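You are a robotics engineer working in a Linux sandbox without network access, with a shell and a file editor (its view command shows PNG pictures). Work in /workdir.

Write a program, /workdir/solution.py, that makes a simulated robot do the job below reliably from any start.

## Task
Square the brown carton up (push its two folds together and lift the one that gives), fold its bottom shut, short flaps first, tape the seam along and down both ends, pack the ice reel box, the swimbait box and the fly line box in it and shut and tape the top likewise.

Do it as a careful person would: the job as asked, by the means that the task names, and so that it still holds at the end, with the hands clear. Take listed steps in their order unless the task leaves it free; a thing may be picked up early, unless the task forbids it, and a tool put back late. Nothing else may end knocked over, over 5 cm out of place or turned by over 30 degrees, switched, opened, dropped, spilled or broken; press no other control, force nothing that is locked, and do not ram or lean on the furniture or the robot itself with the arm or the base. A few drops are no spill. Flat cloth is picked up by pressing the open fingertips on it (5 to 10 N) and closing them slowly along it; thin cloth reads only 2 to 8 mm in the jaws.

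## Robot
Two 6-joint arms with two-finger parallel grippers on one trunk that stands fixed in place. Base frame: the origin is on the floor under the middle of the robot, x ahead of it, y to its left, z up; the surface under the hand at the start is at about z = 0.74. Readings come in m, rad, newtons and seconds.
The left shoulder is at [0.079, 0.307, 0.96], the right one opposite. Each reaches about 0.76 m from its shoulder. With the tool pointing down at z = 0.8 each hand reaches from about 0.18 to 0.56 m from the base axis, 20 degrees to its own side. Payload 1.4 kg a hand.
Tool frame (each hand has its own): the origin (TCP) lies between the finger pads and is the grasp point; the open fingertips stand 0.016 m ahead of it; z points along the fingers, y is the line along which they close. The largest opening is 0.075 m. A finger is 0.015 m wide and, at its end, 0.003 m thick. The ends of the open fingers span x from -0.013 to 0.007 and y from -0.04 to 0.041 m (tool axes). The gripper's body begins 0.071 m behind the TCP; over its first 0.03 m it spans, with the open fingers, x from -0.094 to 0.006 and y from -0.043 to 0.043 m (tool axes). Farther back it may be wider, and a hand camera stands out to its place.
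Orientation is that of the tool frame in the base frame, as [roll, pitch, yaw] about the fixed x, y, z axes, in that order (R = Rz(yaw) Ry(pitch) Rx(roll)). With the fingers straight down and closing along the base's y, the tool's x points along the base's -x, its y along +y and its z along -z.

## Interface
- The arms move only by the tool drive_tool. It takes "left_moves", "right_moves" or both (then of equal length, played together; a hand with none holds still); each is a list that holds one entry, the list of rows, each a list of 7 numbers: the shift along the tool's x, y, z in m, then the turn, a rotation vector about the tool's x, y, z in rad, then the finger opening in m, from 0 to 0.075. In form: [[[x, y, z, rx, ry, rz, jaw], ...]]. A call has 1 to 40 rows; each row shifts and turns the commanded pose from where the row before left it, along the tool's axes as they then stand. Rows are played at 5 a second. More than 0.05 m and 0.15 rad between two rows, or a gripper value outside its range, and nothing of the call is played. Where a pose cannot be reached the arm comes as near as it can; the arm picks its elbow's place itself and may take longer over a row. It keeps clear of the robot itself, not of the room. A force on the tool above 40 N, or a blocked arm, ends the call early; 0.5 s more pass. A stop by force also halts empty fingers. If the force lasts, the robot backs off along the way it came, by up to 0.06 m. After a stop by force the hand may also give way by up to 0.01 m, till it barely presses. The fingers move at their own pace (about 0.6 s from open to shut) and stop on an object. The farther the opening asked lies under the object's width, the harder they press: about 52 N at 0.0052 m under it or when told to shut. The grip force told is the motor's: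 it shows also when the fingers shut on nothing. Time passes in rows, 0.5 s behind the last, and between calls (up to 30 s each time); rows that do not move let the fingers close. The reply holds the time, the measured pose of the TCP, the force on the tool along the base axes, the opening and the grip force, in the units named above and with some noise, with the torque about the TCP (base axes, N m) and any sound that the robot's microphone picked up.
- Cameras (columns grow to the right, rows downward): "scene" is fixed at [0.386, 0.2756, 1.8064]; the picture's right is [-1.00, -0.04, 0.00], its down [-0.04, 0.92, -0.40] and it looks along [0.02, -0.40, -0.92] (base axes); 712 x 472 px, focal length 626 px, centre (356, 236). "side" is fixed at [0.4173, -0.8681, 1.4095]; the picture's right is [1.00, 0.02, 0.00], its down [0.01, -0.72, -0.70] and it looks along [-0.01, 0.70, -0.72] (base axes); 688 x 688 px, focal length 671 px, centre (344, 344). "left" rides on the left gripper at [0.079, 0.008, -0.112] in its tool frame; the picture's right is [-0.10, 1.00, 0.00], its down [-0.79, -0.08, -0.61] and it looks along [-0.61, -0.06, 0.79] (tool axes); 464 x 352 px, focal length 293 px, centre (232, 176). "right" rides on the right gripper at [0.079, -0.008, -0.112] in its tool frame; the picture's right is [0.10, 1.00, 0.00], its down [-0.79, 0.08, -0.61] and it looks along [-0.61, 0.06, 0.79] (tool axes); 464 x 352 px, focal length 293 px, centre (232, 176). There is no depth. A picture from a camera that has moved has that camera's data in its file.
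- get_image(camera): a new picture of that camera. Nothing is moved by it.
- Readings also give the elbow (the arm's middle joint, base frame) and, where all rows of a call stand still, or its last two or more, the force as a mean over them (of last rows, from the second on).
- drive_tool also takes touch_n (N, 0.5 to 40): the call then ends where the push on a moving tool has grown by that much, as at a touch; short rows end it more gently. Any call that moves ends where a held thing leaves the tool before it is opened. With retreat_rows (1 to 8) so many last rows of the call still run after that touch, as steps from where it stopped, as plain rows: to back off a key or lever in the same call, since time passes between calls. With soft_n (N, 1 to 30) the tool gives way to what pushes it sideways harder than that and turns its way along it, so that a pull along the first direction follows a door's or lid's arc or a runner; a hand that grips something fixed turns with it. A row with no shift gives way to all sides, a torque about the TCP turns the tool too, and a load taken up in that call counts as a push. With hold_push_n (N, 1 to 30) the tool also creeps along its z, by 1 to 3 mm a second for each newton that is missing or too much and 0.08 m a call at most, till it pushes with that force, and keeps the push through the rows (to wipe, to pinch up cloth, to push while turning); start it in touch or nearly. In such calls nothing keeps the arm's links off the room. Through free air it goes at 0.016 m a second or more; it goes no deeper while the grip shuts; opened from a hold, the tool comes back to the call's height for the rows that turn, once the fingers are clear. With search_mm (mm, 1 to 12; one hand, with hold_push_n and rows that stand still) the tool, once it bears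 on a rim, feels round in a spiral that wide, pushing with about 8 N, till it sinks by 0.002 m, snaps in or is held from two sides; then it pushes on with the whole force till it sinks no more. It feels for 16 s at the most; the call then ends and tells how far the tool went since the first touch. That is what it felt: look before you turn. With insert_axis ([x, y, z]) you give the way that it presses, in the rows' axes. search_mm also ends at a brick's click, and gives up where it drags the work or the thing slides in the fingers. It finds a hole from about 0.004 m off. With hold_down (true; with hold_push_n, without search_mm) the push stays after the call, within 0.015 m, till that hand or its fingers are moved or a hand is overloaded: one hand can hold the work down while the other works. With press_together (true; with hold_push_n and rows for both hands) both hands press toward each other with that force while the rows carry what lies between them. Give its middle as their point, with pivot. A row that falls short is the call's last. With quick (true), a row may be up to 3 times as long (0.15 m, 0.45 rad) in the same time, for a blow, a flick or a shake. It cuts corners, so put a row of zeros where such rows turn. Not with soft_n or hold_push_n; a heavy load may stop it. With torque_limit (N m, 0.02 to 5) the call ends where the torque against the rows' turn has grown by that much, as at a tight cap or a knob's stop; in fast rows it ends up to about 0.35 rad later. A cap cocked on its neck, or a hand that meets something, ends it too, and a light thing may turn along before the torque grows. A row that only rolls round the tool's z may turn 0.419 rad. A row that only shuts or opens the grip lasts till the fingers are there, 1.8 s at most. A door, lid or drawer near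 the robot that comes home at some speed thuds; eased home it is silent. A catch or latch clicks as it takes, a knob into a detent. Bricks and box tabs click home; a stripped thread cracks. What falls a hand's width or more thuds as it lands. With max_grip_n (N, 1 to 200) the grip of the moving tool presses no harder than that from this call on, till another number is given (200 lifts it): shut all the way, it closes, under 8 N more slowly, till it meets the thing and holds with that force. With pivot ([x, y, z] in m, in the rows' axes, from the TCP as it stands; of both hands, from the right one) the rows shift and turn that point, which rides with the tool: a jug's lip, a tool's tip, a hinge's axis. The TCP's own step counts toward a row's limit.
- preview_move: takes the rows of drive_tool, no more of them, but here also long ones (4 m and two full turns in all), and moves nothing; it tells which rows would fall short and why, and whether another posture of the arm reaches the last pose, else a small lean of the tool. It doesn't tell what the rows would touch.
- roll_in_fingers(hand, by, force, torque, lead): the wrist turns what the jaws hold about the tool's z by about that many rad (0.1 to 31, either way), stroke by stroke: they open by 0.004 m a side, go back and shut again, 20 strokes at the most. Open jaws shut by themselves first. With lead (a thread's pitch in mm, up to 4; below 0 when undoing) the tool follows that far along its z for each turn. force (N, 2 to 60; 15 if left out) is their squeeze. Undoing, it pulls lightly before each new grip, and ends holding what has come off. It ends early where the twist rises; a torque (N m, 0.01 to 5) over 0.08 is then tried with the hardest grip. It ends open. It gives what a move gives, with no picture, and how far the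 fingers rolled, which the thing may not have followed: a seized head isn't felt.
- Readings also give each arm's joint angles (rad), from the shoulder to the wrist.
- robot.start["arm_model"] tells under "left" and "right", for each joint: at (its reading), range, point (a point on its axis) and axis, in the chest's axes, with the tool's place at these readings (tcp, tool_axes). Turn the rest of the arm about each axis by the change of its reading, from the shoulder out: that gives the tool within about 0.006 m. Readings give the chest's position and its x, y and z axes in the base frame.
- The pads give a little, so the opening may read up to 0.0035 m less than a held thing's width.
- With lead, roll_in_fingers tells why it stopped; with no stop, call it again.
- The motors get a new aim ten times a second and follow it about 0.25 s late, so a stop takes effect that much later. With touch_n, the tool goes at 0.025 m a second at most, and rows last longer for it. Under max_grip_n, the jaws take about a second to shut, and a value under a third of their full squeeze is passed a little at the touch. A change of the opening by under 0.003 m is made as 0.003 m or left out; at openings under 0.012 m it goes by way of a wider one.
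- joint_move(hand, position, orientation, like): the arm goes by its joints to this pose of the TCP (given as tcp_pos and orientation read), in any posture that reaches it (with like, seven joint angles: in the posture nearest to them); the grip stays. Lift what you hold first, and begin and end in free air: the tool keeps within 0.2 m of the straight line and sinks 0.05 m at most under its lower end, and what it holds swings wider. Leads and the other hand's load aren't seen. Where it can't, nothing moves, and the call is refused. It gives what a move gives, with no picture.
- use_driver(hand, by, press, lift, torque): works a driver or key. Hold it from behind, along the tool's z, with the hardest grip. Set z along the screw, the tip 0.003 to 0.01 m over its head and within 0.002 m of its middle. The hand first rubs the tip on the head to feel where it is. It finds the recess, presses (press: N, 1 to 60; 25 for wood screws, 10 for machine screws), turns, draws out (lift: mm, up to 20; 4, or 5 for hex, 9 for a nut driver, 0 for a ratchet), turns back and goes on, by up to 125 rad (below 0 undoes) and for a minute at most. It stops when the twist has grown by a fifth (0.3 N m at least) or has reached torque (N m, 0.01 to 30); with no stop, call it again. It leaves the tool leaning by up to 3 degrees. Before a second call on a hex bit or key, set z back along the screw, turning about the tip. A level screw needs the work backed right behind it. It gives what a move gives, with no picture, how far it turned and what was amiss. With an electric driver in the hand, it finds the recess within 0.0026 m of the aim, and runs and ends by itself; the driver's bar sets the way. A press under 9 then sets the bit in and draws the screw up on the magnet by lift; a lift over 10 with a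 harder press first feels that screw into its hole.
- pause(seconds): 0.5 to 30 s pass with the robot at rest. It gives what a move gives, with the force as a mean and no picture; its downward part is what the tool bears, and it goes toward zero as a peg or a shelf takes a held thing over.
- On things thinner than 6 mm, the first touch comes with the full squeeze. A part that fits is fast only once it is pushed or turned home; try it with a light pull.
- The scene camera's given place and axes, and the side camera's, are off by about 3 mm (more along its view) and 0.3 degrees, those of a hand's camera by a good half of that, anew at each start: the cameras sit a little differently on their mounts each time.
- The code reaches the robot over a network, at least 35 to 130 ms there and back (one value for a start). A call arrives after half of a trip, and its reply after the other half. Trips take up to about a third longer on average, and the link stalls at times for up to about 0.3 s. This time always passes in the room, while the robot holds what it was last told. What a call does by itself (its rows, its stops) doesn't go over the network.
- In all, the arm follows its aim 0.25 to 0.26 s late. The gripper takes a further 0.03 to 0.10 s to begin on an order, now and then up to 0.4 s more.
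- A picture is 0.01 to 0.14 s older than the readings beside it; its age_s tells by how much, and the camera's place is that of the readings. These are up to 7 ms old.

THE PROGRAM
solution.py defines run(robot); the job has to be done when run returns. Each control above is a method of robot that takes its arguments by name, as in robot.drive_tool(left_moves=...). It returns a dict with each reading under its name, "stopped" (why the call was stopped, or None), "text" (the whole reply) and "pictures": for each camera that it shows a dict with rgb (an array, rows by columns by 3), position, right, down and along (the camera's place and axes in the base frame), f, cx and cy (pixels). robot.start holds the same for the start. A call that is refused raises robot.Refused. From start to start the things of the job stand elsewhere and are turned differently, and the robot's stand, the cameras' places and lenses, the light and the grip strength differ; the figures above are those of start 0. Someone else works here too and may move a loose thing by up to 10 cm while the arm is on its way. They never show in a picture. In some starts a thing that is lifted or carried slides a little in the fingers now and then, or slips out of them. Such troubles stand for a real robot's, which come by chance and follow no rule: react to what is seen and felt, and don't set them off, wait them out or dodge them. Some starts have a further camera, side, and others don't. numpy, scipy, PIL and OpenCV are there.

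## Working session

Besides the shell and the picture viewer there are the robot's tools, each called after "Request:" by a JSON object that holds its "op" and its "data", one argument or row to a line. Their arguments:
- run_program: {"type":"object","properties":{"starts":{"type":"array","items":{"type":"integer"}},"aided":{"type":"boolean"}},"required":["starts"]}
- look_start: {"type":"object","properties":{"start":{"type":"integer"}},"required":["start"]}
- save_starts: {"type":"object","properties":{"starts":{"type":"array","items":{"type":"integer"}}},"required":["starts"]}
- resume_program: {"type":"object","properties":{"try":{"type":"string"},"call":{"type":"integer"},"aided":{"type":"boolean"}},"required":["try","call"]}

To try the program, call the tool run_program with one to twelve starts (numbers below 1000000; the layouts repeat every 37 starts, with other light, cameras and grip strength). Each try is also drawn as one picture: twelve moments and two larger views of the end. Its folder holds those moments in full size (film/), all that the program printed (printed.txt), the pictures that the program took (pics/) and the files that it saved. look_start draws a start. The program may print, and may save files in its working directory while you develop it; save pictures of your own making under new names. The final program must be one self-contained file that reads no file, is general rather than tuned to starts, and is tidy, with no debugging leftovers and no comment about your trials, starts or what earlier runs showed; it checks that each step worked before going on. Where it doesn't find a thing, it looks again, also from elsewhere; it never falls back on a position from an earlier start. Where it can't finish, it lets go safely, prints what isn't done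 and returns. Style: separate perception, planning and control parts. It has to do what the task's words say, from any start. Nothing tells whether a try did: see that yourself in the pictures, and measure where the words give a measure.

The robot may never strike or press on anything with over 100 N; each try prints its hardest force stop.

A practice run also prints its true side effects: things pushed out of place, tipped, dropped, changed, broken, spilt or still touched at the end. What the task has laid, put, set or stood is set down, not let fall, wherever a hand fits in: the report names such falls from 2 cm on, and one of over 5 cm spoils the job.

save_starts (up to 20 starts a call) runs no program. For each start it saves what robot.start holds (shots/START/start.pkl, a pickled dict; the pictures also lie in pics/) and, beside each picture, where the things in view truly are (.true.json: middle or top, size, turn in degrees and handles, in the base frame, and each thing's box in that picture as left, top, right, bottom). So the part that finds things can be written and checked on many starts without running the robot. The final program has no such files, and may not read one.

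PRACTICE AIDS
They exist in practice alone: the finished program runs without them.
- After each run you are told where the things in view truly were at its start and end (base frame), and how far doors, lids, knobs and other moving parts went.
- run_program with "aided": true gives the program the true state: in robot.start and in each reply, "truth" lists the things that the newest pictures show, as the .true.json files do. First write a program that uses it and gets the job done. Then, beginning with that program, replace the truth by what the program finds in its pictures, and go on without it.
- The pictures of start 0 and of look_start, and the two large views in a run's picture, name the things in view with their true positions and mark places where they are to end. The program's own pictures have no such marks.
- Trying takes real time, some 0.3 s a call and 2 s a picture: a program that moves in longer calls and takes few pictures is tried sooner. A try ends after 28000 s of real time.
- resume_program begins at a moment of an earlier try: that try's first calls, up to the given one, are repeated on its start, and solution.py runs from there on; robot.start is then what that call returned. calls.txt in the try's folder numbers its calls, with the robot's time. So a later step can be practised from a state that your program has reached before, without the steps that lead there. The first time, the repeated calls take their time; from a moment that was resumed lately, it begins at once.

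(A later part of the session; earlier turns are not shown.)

```bash
cd /workdir; wc -l src/* dev/*
```

```text
   123 src/10_geometry.py
    91 src/20_arm.py
   200 src/22_shapes.py
   116 src/25_clearance.py
   204 src/30_vision.py
   302 src/32_finding.py
   147 src/40_scene.py
    80 src/42_plan_looks.py
   118 src/43_plan_flat.py
   186 src/44_plan_flaps.py
   112 src/45_plan_carry.py
   138 src/46_plan_items.py
    74 src/47_plan_gun.py
   121 src/48_plan_tape.py
    88 src/49_plan_places.py
   169 src/60_rig.py
   181 src/62_lookout.py
   448 src/70_job.py
     8 dev/at.sh
    14 dev/body.py
    24 dev/cal.py
    17 dev/cal1.py
    23 dev/cal2.py
     8 dev/crop.py
    20 dev/dry.py
    41 dev/dry_extra.py
    30 dev/dryrun.py
     7 dev/ed.py
    24 dev/fake.py
    21 dev/find.py
     9 dev/fitarm.py
    35 dev/fits.py
    17 dev/flaps.py
    19 dev/handview.py
    12 dev/items.py
   368 dev/lab.py
     3 dev/last.sh
     5 dev/lay.pkl
    10 dev/layouts.py
     7 dev/leaf.pkl
    20 dev/leaf.py
     4 dev/log.sh
    14 dev/maps.py
     4 dev/mk.sh
    15 dev/mont.py
    32 dev/nose.py
   161 dev/old44_turned.py
    15 dev/pack.py
    12 dev/plan.py
    22 dev/rect.py
    23 dev/refit.py
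    27 dev/roll.py
    25 dev/st1.py
    10 dev/st10.py
     8 dev/st11.py
    15 dev/st12.py
    13 dev/st13.py
    14 dev/st14.py
    16 dev/st15.py
    13 dev/st16.py
    22 dev/st17.py
    19 dev/st18.py
     9 dev/st19.py
    12 dev/st2.py
    16 dev/st20.py
    21 dev/st21.py
     5 dev/st22.py
    18 dev/st23.py
    11 dev/st24.py
    25 dev/st25.py
    26 dev/st26.py
    17 dev/st27.py
    14 dev/st28.py
    27 dev/st3.py
    33 dev/st4.py
    14 dev/st5.py
    11 dev/st6.py
    18 dev/st7.py
    11 dev/st8.py
    14 dev/st9.py
    12 dev/sum.py
    11 dev/sum2.py
     6 dev/t.py
     4 dev/tail.py
    12 dev/tip.py
    27 dev/tip2.py
    12 dev/tip3.py
    13 dev/tip4.py
    27 dev/vis.py
   173 dev/wrap.py
  4723 total
```

```bash
cd /workdir; cat src/46_plan_items.py
```

```text
# ----------------------------------------------------------------------------------------------
# Planning: picking boxes up, setting them aside and packing them
# ----------------------------------------------------------------------------------------------

HOVER = 0.055
FLOOR, SNUG = -0.045, 0.16
WORK_AREA = Block(pose((0.36, -0.18, TABLE)), (0.44, 0.66, 0.2))
# The ends of the carton stay free, so that the short flaps can be creased deep into it.
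PACKING = {"ice reel box": upright(0.031 * Y, 0), "fly line box": upright(-0.032 * Y, 0), "swimbait box": upright(0 * Y, SHUT)}


def width_in(box, grip):
    return 2 * np.abs(grip[:3, 1]) @ box.solids[0].half


def box_grips(box):
    """Tool poses in a box's frame that take it by two upright faces, and how much speaks against each."""
    half, up = box.solids[0].half, np.rint(box.frame[2, :3])
    tilt, camera, along = grid(np.arange(-60, 61, 5) * DEG, vec(-1, 1), vec(-0.6, -0.3, 0, 0.3, 0.6))
    grips, costs = [], []
    for closing in np.eye(3):
        if closing @ up == 0 and closing @ half < 0.03:
            length = cross(up, closing)
            axes = tool_axes(swung(-up, length, tilt), camera[:, None] * swung(length, up, tilt))
            spots = along[:, None] * length * half + (np.abs(up) @ half - 0.023) * up
            grips.append(placed(TIP, axes, spots))
            costs.append(0.12 * np.abs(along) + 0.03 * np.abs(tilt))
    return np.concatenate(grips), np.concatenate(costs)


def picks(scene, name, hand):
    """The grips with which a hand can take a box where it lies, and their worth."""
    box = scene.things[name]
    grips, costs = box_grips(box)
    tools = box.frame @ grips
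    score = worth(hand, [tools, shifted(tools, HOVER * Z)], OPEN, scene.blocks(name), slack=0.004)
    palms = arm_balls(hand, tools, OPEN)[:, PALM]
    score = np.minimum(score, PER_METRE * clearance(palms, [TABLE_BLOCK] + box.blocks()))
    keep = (score > LEAST) & (clearance(arm_balls(hand, tools, OPEN), [TABLE_BLOCK]) > 0.002)
    return grips[keep], score[keep], costs[keep]


def parking_spots(scene, name, keep_free, count=72):
    """Poses for a box in easy reach of the left hand, away from other things and from some blocks."""
    box = scene.things[name]
    frames = scattered(box.frame, spots_in((0.24, 0.56), (0.1, 0.45), 0.025), np.arange(0, 360, 30) * DEG)
    rim = apply(frames, box.solids[0].rim(0, 0.03))
    points = with_radii(rim, np.zeros(rim.shape[1]))
    room = np.min([clearance(points, scene.blocks(name)) - 0.03, clearance(points, keep_free),
                   scene.inland(rim).min(axis=1) - 0.015], axis=0)
    reach = np.linalg.norm(frames[:, :2, 3] - ARM_BASE["left"][:2], axis=1)
    score = 2 * np.minimum(room, 0.02) - np.maximum(np.abs(reach - 0.33) - 0.07, 0) - 0.15 * gap(frames, box.frame)[0]
    order = np.argsort(-score)
    return frames[order[room[order] > 0][:count]]


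def plan_transfer(scene, name, goals):
    """A hand, its grip on a box and one of the goals, for a move across the table."""
    plans = []
    for hand in HANDS:
        grips, first, costs = picks(scene, name, hand)
        for rank, goal in enumerate(goals if len(grips) else ()):
            tools = goal @ grips
            score = worth(hand, [tools, shifted(tools, HOVER * Z)], OPEN, scene.blocks(name), score=first)
            rating = np.where(score > LEAST, 1 + np.minimum(score, 0.25) - costs - 0.0005 * rank, 0)
            plans.append((rating.max(), hand, grips[rating.argmax()], goal))
    return plans[best(vec(0, *[plan[0] for plan in plans]), "move the " + name) - 1][1:]


def plan_pull(scene, name):
    """A stroke that presses on a box which is out of a good grip's reach, and draws it nearer."""
    box = scene.things[name]
    top = box.frame[:3, 3] * (1, 1, 2) - TABLE * Z
    hand = max(HANDS, key=lambda h: SIDE[h] * (top[1] + 0.12))
    axes = attitudes(range(0, 61, 10), 20)
    home = heading(ARM_BASE[hand] - top)
    ways = [0.12 * swung(X, Y, home + turn * DEG) for turn in (0, -20, 20, -40, 40, -60, 60)]
    rim = apply(box.frame, box.solids[0].rim(0, 0.03))
    rooms = [clearance(with_radii((rim + vec(0.3, 0.6, 1)[:, None, None] * way).reshape(-1, 3), np.zeros(3 * len(rim))),
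                       scene.blocks(name)) for way in ways]
    spots = top + np.linspace(0, 1, 4)[:, None] * ways[np.argmax(np.minimum(rooms, 0.02))]
    tools = [placed(TIP, axes, spot) for spot in (spots[0] + 0.03 * Z, spots[0], spots[-1])]
    score = worth(hand, tools, 0, scene.blocks(name) + [TABLE_BLOCK]) - 0.5 * np.maximum(np.abs(axes[:, 2, 0]) - 0.45, 0)
    return pressed_along(hand, axes[best(score, "reach the " + name)], spots, 4)


def backed(board, depth):
    """A board made thicker on its outer face, so that it cannot pass between the balls that stand for a hand."""
    return Block(board.frame @ pose(depth / 2 * Z), 2 * board.half + depth * Z)


def packing_ways(carton, box, level):
    """Ways for a box from over the carton down to its place, by moment and candidate, and how much speaks against each.

    The hand fills the carton nearly from end to end, so the box may lean, dip and shift a little to suit it.
    """
    spot = PACKING[box.name]
    lean, half_turn, dip, shift = grid(np.sign(spot[1, 3]) * vec(8, 12, 16)[:3 if spot[1, 3] else 1] * DEG, vec(0, np.pi),
                                       np.linspace(-10, 10, 9) * DEG, np.linspace(-0.008, 0.008, 5))
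    up = np.rint(box.frame[2, :3])
    length = Y if up[0] else X
    axes = (rot(lean[:, None] * X) @ spot[:3, :3] @ rot(dip[:, None] * Y) @ rot(half_turn[:, None] * Z)
            @ np.array([length, cross(up, length), up]))
    heights = level - (axes[:, 2] @ box.corners().T).min(axis=1)
    goals = pose(apply(spot, shift[:, None] * X) + heights[:, None] * Z, axes)
    over = (crease(Y)[2] + FLAP + 0.015 - level) * Z - 0.5 * spot[1, 3] * Y
    ways = np.array([shifted(goals, rise) for rise in (over, over / 2 + 0.0275 * Z, 0.055 * Z, 0.025 * Z, 0 * Z)])
    return carton.frame @ ways, 0.1 * np.abs(lean) + 0.25 * np.abs(dip) + 2 * np.abs(shift)


def plan_packing(scene, name, level, held=None):
    """The worth, the hand, its grip on a box, and the box's way down to a level in the carton.

    Held is the hand and the grip, if the box has been taken already.
    """
    carton, box, plans = scene.carton, scene.things[name], []
    blocks = scene.blocks(CARTON, *ITEMS) + [backed(board, 0.02) for board in carton.blocks()]
    ways, against = packing_ways(carton, box, level)
    for hand in held[:1] if held else HANDS:
        grips, first, costs = (held[1][None], vec(AMPLE), vec(0)) if held else picks(scene, name, hand)
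        way, grip = np.nonzero(np.abs((ways[-1, :, None] @ grips)[..., 2, 0]) < 0.25)
        if len(way):
            tools = ways[::-1, way] @ grips[grip]
            score = worth(hand, tools, width_in(box, grips[0]) + 0.006, blocks, slack=0.004)
            rating = np.minimum(score, 0.26) + 0.2 * np.minimum(first[grip], 0.2) - 0.2 * costs[grip] - against[way]
            k = np.argmax(rating + (score > (LEAST if held else SNUG)))
            plans.append((score[k] * (held is not None or score[k] > SNUG), hand, grips[grip[k]], ways[:, way[k]]))
    return plans[best(vec(0, *[plan[0] for plan in plans]), "pack the " + name) - 1]


def packing_stands(scene, name, level):
    """Poses on the table from which a box can be packed, for one that cannot be from where it lies."""
    box = scene.things[name]
    spots = (spot for spot in parking_spots(scene, name, [scene.carton.hull()], 240)[::5]
             if planned_worth(plan_packing, scene.having(at(box, spot)), name, level))
    return list(itertools.islice(spots, 8))
```

```bash
cd /workdir; cat src/70_job.py
```

```text
# ----------------------------------------------------------------------------------------------
# Control: the job, step by step
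# ----------------------------------------------------------------------------------------------

class Job:
    def __init__(self, robot):
        self.scene = Scene()
        self.rig = Rig(robot, self.scene)
        self.lookout = Lookout(self.rig)
        self.squaring_place = self.squaring_worth = self.gun_home = self.taken_from = None
        self.gun_taken, self.taped, self.packed = False, False, {}

    def steps(self):
        return [("finding the things", self.survey),
                ("making room", self.make_room),
                ("laying the carton straight", self.lay_straight),
                ("squaring the carton up", self.square_up),
                ("standing the carton bottom up", self.stand_up),
                ("folding the bottom's short flaps", self.shut_shorts),
                ("folding the bottom's long flaps", self.shut_longs),
                ("taping the bottom", self.seal),
                ("turning the carton over", self.turn_over),
                *[("packing the " + name, functools.partial(self.pack, name)) for name in PACKING],
                ("folding the top's short flaps", self.shut_shorts),
                ("folding the top's long flaps", self.shut_longs),
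                ("taping the top", self.seal),
                ("putting the tape gun back", self.return_gun)]

    def achieve(self, done, act, attempts=4):
        """Act until a check is passed; after a mishap, back out and take stock before going on."""
        for attempt in range(attempts):
            try:
                if done():
                    return
                act()
            except Mishap as mishap:
                print("trying again:", mishap)
                self.recover(closely=attempt > 0 or not isinstance(mishap, Moved))
        if not done():
            raise Stuck("too many attempts have failed")

    def clear_hands(self):
        """Back out of the work, lay down what is held and draw the arms back."""
        rig = self.rig
        for _ in range(3):
            with contextlib.suppress(Mishap):
                for hand in HANDS:
                    rig.withdraw(hand)
                for hand, (name, _) in list(rig.held.items()):
                    if name == GUN:
                        self.lay_gun(self.taken_from)
                    else:
                        self.set_down(hand, self.taken_from)
                return rig.rest(*HANDS)

    def recover(self, closely):
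        self.clear_hands()
        views, fallen = self.lookout.views(), self.rig.fallen
        with contextlib.suppress(Mishap):
            self.lookout.relocate_carton(views, closely)
            for name in [GUN, *ITEMS]:
                if name in fallen and name in ITEMS and self.lookout.sees_inside("left", name):
                    self.note_packed(name)
                elif name in fallen:
                    self.lookout.find_anew(name, views)
                elif name in self.scene.things:
                    self.lookout.locate(name, views)
                fallen.discard(name)

    def approach(self, name, goals, opening=None):
        """Bring hands to poses near a thing and look again. Gives the small shift that the new look asks for."""
        before = self.scene.things[name].frame
        for hand, goal in goals.items():
            self.rig.travel(hand, goal, opening[hand] if isinstance(opening, dict) else opening)
        now = self.lookout.locate(name, self.lookout.views(*goals)).frame
        distance, angle = gap(before, now)
        if distance > 0.015 or angle > 6 * DEG:
            raise Moved(f"the {name} is not where it was")
        return now @ inverse(before)

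    def survey(self):
        self.lookout.survey()
        self.gun_home = self.scene.things[GUN].frame

    # Boxes

    def take(self, name, hand, grip):
        rig, box = self.rig, self.scene.things[name]
        tool = self.approach(name, {hand: shifted(box.frame @ grip, HOVER * Z)}, OPEN) @ box.frame @ grip
        rig.follow({hand: [shifted(tool, 0.03 * Z), tool]}, 0.08)
        rig.set_fingers(hand, 0, force=12, rows=6)
        if abs(rig.gap(hand) - width_in(box, grip) + 0.002) > 0.006:
            rig.set_fingers(hand, OPEN)
            raise Mishap(f"the grip has missed the {name}")
        rig.held[hand], self.taken_from = (name, grip), tool @ inverse(grip)
        rig.follow({hand: [shifted(tool, 0.025 * Z)]}, 0.08)

    def transfer(self, name, goals):
        try:
            hand, grip, goal = plan_transfer(self.scene, name, goals)
        except Mishap:
            return self.pull(name)
        self.take(name, hand, grip)
        self.set_down(hand, goal)

    def set_down(self, hand, goal):
        rig, (name, grip) = self.rig, self.rig.held[hand]
        rig.travel(hand, shifted(goal @ grip, 0.025 * Z))
        rig.follow({hand: [shifted(goal @ grip, -0.001 * Z)]}, 0.05)
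        rig.release(hand)
        rig.set_fingers(hand, OPEN)
        self.scene.put(at(self.scene.things[name], goal))
        rig.follow({hand: [shifted(goal @ grip, HOVER * Z)]})
        self.lookout.locate(name, self.lookout.views(hand))

    def pull(self, name):
        stroke = plan_pull(self.scene, name)
        stroke = stroke.moved(self.approach(name, {stroke.hand: stroke.tools[0]}, 0))
        self.rig.play(stroke, speed=0.06)
        box = self.scene.things[name]
        self.scene.put(at(box, shifted(box.frame, stroke.tools[-1, :3, 3] - stroke.tools[0, :3, 3])))
        self.lookout.inspect(name, [stroke.hand])

    def make_room(self):
        scene = self.scene
        self.squaring_place, self.squaring_worth = plan_squaring_place(scene.without(*ITEMS))
        sweep = between(scene.carton.place() @ FLAT_MIDDLE, self.squaring_place @ FLAT_MIDDLE, np.linspace(0, 1, 6))
        packing = packing_places(scene.without(*ITEMS))[0]
        needed = [WORK_AREA, Block(packing, (0.26, 0.19, 0.3))] + [Block(frame, np.add(FLAT_SIZE, 0.04)) for frame in sweep]

        def is_clear(name):
            box = scene.things[name]
            return min(block.distance(apply(box.frame, box.solids[0].rim(0, 0.02))).min() for block in needed) > -0.012

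        for name in sorted(ITEMS, key=lambda name: -scene.things[name].frame[1, 3]):
            self.achieve(lambda: is_clear(name), lambda: self.transfer(name, parking_spots(scene, name, needed)))

    # The flat carton

    def lay_straight(self):
        def lies_straight():
            place, enough = self.scene.carton.place(), min(0.15, 0.7 * self.squaring_worth)
            distance, angle = gap(place, self.squaring_place)
            return (distance < 0.012 and angle < 3 * DEG or squaring_worths(self.scene, place[None])[0] > enough
                    and stand_up_worth(self.scene, place) > enough)

        self.achieve(lies_straight, lambda: self.slide(lying(self.squaring_place, FLAT)), attempts=7)

    def slide(self, goal):
        strokes, reached = plan_slide(self.scene, goal)
        shift = self.approach(CARTON, {stroke.hand: stroke.tools[0] for stroke in strokes}, 0)
        self.rig.play(*[stroke.moved(shift) for stroke in strokes], speed=0.06)
        self.scene.put(at(self.scene.carton, shift @ reached))
        self.lookout.locate(CARTON, self.lookout.views(*HANDS))

    def square_up(self):
        self.achieve(lambda: abs(self.scene.carton.lean) < 12 * DEG, self.square)

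    def square(self):
        rig, carton = self.rig, self.scene.carton
        squaring = Squaring(carton.place(), carton.lean + SHUT)
        self.approach(CARTON, squaring.beside(0.035), {"left": 0, "right": OPEN})
        squaring.place = self.scene.carton.place()
        rig.follow({hand: [squaring.beside(0.015)[hand], tool] for hand, tool in squaring.beside(-0.006).items()}, 0.05)
        squaring.levels = {hand: np.clip(apply(rig.at(hand), point)[2] - TABLE, -0.006, 0.004)
                           for hand, point in (("left", TIP), ("right", PAD_EDGE))}
        rig.play(*squaring.lift(), speed=0.05)
        rig.follow({"right": [squaring.steady()]}, 0.04)
        rig.follow({"left": [squaring.prop(0.014, 0.01), squaring.prop(0.09, 0.12)]})
        rig.follow({"right": squaring.overbend()}, 0.04)
        rig.pause(8)
        rig.follow({"right": squaring.release()}, 0.06)
        self.scene.put(Carton(-5 * DEG, frame=lying(squaring.place, 85 * DEG)))
        self.lookout.inspect(CARTON, HANDS)

    # Moving the carton

    def stand_up(self):
        self.achieve(lambda: self.scene.carton.stands(), self.tip_up, attempts=6)

    def tip_up(self):
        if planned_worth(plan_stand_up, self.scene) < 2 * LEAST:
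            self.squeeze_carry(lying_places(self.scene)[:12])
        self.pinch_carry(*plan_stand_up(self.scene)[1:])

    def clasp(self, clasp, shift):
        self.rig.follow({clasp.hand: shift @ clasp.tools}, 0.06)
        self.rig.set_fingers(clasp.hand, clasp.shut, clasp.force, rows=5)
        if self.rig.gap(clasp.hand) < BOARD / 3:
            raise Mishap("the grip has missed the flap")

    def unclasp(self, clasp):
        self.rig.set_fingers(clasp.hand, min(max(clasp.opening, self.rig.gap(clasp.hand) + 0.02), OPEN), rows=3)

    def pinch_carry(self, hand, grip, hover, way):
        rig, carton = self.rig, self.scene.carton
        rig.make_way(hand, way @ grip)
        clasp = Clasp(hand, [carton.frame @ hover, carton.frame @ grip])
        self.clasp(clasp, self.approach(CARTON, {hand: clasp.tools[0]}, clasp.opening))
        rig.follow({hand: way[:-1] @ grip}, 0.08, 0.45)
        rig.follow({hand: way[-1:] @ grip}, 0.04)
        self.unclasp(clasp)
        self.scene.put(at(carton, way[-1]))
        rig.follow({hand: [way[-1] @ hover]})
        self.lookout.inspect(CARTON)

    def bring_to(self, places, distance=0.018, angle=6 * DEG):
        """Slide the standing carton to one of the first of these poses: by a free flap, or else by two walls."""
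        scene, goals = self.scene, self.scene.carton.resting(places[:12])

        def is_there():
            scene.put(scene.carton.like(goals[0]))
            distances, angles = gap(scene.carton.frame, goals)
            return np.any((distances < distance) & (angles < angle))

        def slide():
            try:
                plan = plan_pinch(scene, goals)[1:]
            except Mishap:
                return self.slide(goals[0])
            self.pinch_carry(*plan)

        with contextlib.suppress(Stuck):
            self.achieve(is_there, slide, attempts=3)

    def turn_over(self):
        self.scene.put(self.scene.carton.other_end())
        self.taped = False
        self.achieve(lambda: self.scene.carton.stands(), self.roll, attempts=6)

    def roll(self):
        self.bring_to(rolling_places(self.scene), 0.025, 8 * DEG)
        self.squeeze_carry(rolling_places(self.scene, 1)[:80:4])

    def squeeze_carry(self, goals):
        scene = self.scene
        _, strokes, goal = plan_squeeze(scene, goals)
        shift = self.approach(CARTON, {stroke.hand: stroke.tools[0] for stroke in strokes}, OPEN)
        self.rig.play(*[stroke.moved(shift) for stroke in strokes], speed=0.05, spin=0.3)
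        unmoved = scene.carton
        scene.put(at(unmoved, shift @ goal))
        self.lookout.inspect(CARTON, HANDS, unmoved)

    # Flaps

    def shut_shorts(self):
        def is_square():
            return abs(self.scene.carton.lean) < 4 * DEG + 0.2 * self.scene.carton.upper[:2].max()

        self.achieve(is_square, self.tuck)
        for index in SHORTS:
            self.achieve(lambda: self.scene.carton.upper[index] > FOLDED, lambda: self.fold(index))
            self.achieve(lambda: self.scene.carton.upper[index] > 82 * DEG, lambda: self.crease(index))

    def shut_longs(self):
        for index in LONGS:
            self.achieve(lambda: self.scene.carton.upper[index] > 35 * DEG, lambda: self.fold(index))

    def tuck(self):
        self.bring_to(taping_places(self.scene))
        rig, (clasps, ways) = self.rig, plan_tuck(self.scene)
        shift = self.approach(CARTON, {clasp.hand: clasp.tools[0] for clasp in clasps}, PINCH_OPENING)
        for clasp in clasps:
            self.clasp(clasp, shift)
        rig.follow({hand: shift @ way[:-3] for hand, way in ways.items()}, 0.04, 0.3)
        rig.pause(4)
        rig.follow({hand: shift @ way[-3:-1] for hand, way in ways.items()}, 0.04, 0.3)
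        for clasp in clasps:
            self.unclasp(clasp)
        rig.follow({hand: shift @ way[-1:] for hand, way in ways.items()}, 0.06)
        self.scene.put(self.scene.carton.changed(lean=0.3 * self.scene.carton.lean))
        self.lookout.inspect_flaps(clasps[0].hand, [0], SPRINGS_TO * TUCK)

    def fold(self, index):
        self.bring_to(taping_places(self.scene))
        rig, fold = self.rig, plan_fold(self.scene, index)
        shift = self.approach(CARTON, fold.comes, 0)
        rig.play(*[stroke.moved(shift) for stroke in fold.strokes], speed=0.04, spin=0.4)
        rig.pause(4)
        back = int(SPRINGS_TO * len(fold.strokes[0].tools))
        rig.follow({stroke.hand: shift @ [*stroke.tools[:back - 1:-1], fold.leaves[stroke.hand]] for stroke in fold.strokes}, 0.06)
        self.lookout.inspect_flaps(fold.strokes[0].hand, [index], SPRINGS_TO * BENDS[index])

    def crease(self, index):
        """Folded card springs back, so a short flap is pinched far down against its wall for a while."""
        self.bring_to(taping_places(self.scene))
        clasp = plan_straddle(self.scene, index)
        shift = self.approach(CARTON, {clasp.hand: clasp.tools[0]}, clasp.opening)
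        self.clasp(clasp, shift)
        self.rig.pause(9)
        self.unclasp(clasp)
        self.rig.follow({clasp.hand: shift @ clasp.tools[::-1]}, 0.08)
        self.lookout.inspect_flaps(clasp.hand, [index], SHUT)

    # The tape gun

    def take_gun(self, grip):
        rig, gun = self.rig, self.scene.things[GUN]
        tool = self.approach(GUN, {"right": shifted(gun.frame @ grip, GUN_HOVER * Z)}, GUN_OPENING) @ gun.frame @ grip
        rig.follow({"right": [shifted(tool, 0.03 * Z), tool]}, 0.08, still=1)
        rig.set_fingers("right", 0, rows=5)
        if abs(rig.gap("right") - width_in(gun, grip)) > 0.004:
            rig.set_fingers("right", GUN_OPENING)
            raise Mishap("the grip has missed the " + GUN)
        rig.held["right"], self.taken_from = (GUN, grip), tool @ inverse(grip)
        if not self.gun_taken:
            self.gun_home, self.gun_taken = self.taken_from, True
        rig.follow({"right": [tool, shifted(tool, 0.03 * Z)]}, 0.06)

    def lay_gun(self, goal):
        rig, tool = self.rig, goal @ self.rig.held["right"][1]
        rig.travel("right", shifted(tool, 0.03 * Z))
        rig.follow({"right": [tool]}, 0.04)
        rig.release("right")
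        rig.follow({"right": [tool]}, 0.04)
        rig.set_fingers("right", GUN_OPENING)
        self.scene.put(at(self.scene.things[GUN], goal))
        rig.follow({"right": [shifted(tool, GUN_HOVER * Z)]})
        if goal[2, 2] > 0.99:
            self.lookout.locate(GUN, self.lookout.views("right"))

    def shift_gun(self, goals):
        """Lay the gun down at one of these poses; one that has fallen over is righted first."""
        fallen_over = quarters_over(self.scene.things[GUN].frame) != 0
        grip, goal = plan_gun_shift(self.scene, righting_poses(self.scene) if fallen_over else goals)
        self.take_gun(grip)
        self.lay_gun(goal)
        if fallen_over:
            self.rig.rest("right")
            self.lookout.find_anew(GUN, [self.lookout.look_over("right", *goal[:2, 3])] + self.lookout.views())

    def fetch_gun(self, grip):
        """The grip for taping is mostly out of reach, so the gun is first laid down turned."""
        scene = self.scene
        self.achieve(lambda: gun_worth(scene, scene.things[GUN].frame, grip)[0] > 2 * LEAST,
                     lambda: self.shift_gun(gun_stands(scene, self.gun_home, grip)), attempts=7)
        self.take_gun(grip)

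    def return_gun(self):
        def is_home():
            distance, angle = gap(self.scene.things[GUN].frame, self.gun_home)
            return distance < 0.03 and angle < 18 * DEG

        self.achieve(is_home, lambda: self.shift_gun(gun_spots(self.scene, around(self.gun_home, 0.016, 12 * DEG), 0.003)[::5]),
                     attempts=7)
        self.rig.rest(*HANDS)

    # Taping

    def seal(self):
        self.achieve(lambda: self.taped, self.tape, attempts=5)

    def tape(self):
        self.shut_longs()
        self.bring_to(taping_places(self.scene))
        rig, taping = self.rig, Taping(self.scene)
        self.fetch_gun(taping.grip)
        rig.travel("right", shifted(taping.stroke("start").tools[0], 0.04 * Z))
        taping = Taping(self.scene, [self.lookout.inspect_load("right", from_aside=True)])
        rig.follow({"right": taping.stroke("start").tools[:1]}, 0.06)
        self.begin_strip(taping)
        self.end_strip(taping)
        self.taped = True
        self.lay_gun(self.taken_from)
        self.taped = self.lookout.inspect_tape()

    def begin_strip(self, taping):
        """The left hand shuts the long flaps and holds them till the tape is up one end and over the corner."""
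        rig = self.rig
        self.approach(CARTON, {"left": taping.pressed(0, [OVER_FLAPS], [0]).tools[0]}, OPEN)
        for opening, height, push in ((OPEN, 0.04, 0), (0.06, 0.028, 5), (0.04, 0.013, 10), (HOLD_OPENING, 0, HOLD_PUSHES[0])):
            rig.openings["left"] = opening
            rig.play(taping.pressed(0, [height], [push]), speed=0.04, still=1)
        if taping.left_over_top(0, rig.at("left")) > 0.01:
            raise Mishap("the long flaps do not shut")
        self.scene.put(self.scene.carton.folded(range(4), SHUT))
        if self.lookout.read_flaps(self.lookout.views("left"), LONGS) < 60 * DEG:
            raise Mishap("a long flap has slipped past the fingers")
        leaving = taping.pressed(0, [0, OVER_FLAPS], [0, 0])
        rig.heard.clear()
        rig.play(taping.stroke("start"), speed=0.035, still=2)
        if "rip" not in "".join(rig.heard):
            raise Mishap("the tape has not taken hold")
        self.lookout.glance(CARTON, self.lookout.views("left"))
        rig.play(taping.stroke("corner"), speed=0.035)
        rig.play(leaving, speed=0.08)
        self.lookout.glance(CARTON, self.lookout.views("left"))
        rig.rest("left")

    def end_strip(self, taping):
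        rig = self.rig
        rig.play(taping.stroke("seam"), speed=0.04)
        rig.travel("left", taping.pressed(1, [OVER_TOP], [0]).tools[0], HOLD_OPENING)
        self.lookout.glance(CARTON, self.lookout.views("left"))
        rig.play(taping.pressed(1, [0, 0], [0, HOLD_PUSHES[1]]), speed=0.05)
        rig.play(*taping.backed("end"), speed=0.03)
        rig.play(*taping.backed("cut"), speed=0.03, spin=0.25)
        rig.play(taping.pressed(1, [0, OVER_TOP], [0, 0]), speed=0.08)
        rig.rest("left")

    # Packing

    def pack(self, name):
        self.achieve(lambda: name in self.packed, lambda: self.put_in(name), attempts=6)

    def put_in(self, name):
        rig, scene = self.rig, self.scene
        self.bring_to(packing_places(scene), 0.025, 10 * DEG)
        level = FLOOR + (max(self.packed.values()) if len(self.packed) == 2 else 0)
        try:
            _, hand, grip, way = plan_packing(scene, name, level)
        except Mishap:
            return self.transfer(name, packing_stands(scene, name, level))
        self.take(name, hand, grip)
        self.approach(CARTON, {hand: way[0] @ grip})
        grip = self.lookout.inspect_load(hand)
        tools = plan_packing(scene, name, level, (hand, grip))[3] @ grip
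        rig.travel(hand, tools[0])
        try:
            rig.follow({hand: tools[1:3]}, 0.06)
            if rig.follow({hand: tools[3:]}, 0.03, touch_n=10) and rig.at(hand)[2, 3] > tools[-1, 2, 3] + 0.008:
                raise Mishap("the hand has caught on the carton")
            rig.release(hand)
            rig.set_fingers(hand, rig.gap(hand) + 0.008)
        finally:
            rig.follow({hand: [tool for tool in tools[::-1] if tool[2, 3] > rig.at(hand)[2, 3]] or tools[:1]}, 0.08)
        if not self.lookout.sees_inside(hand, name):
            rig.fallen.add(name)
            raise Mishap(f"the {name} is not in the carton")
        self.note_packed(name)

    def note_packed(self, name):
        box = self.scene.things.pop(name)
        self.packed[name] = 2 * box.solids[0].half[np.abs(box.frame[2, :3]).argmax()]


def run(robot):
    job = Job(robot)
    steps = job.steps()
    for index, (_, step) in enumerate(steps):
        try:
            step()
        except (Stuck, Mishap) as trouble:
            print(f"Giving up: {trouble}. Not done:", ", ".join(name for name, _ in steps[index:]) + ".")
            with contextlib.suppress(Stuck):
                job.clear_hands()
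            return
    print("The carton is packed and taped shut.")
```

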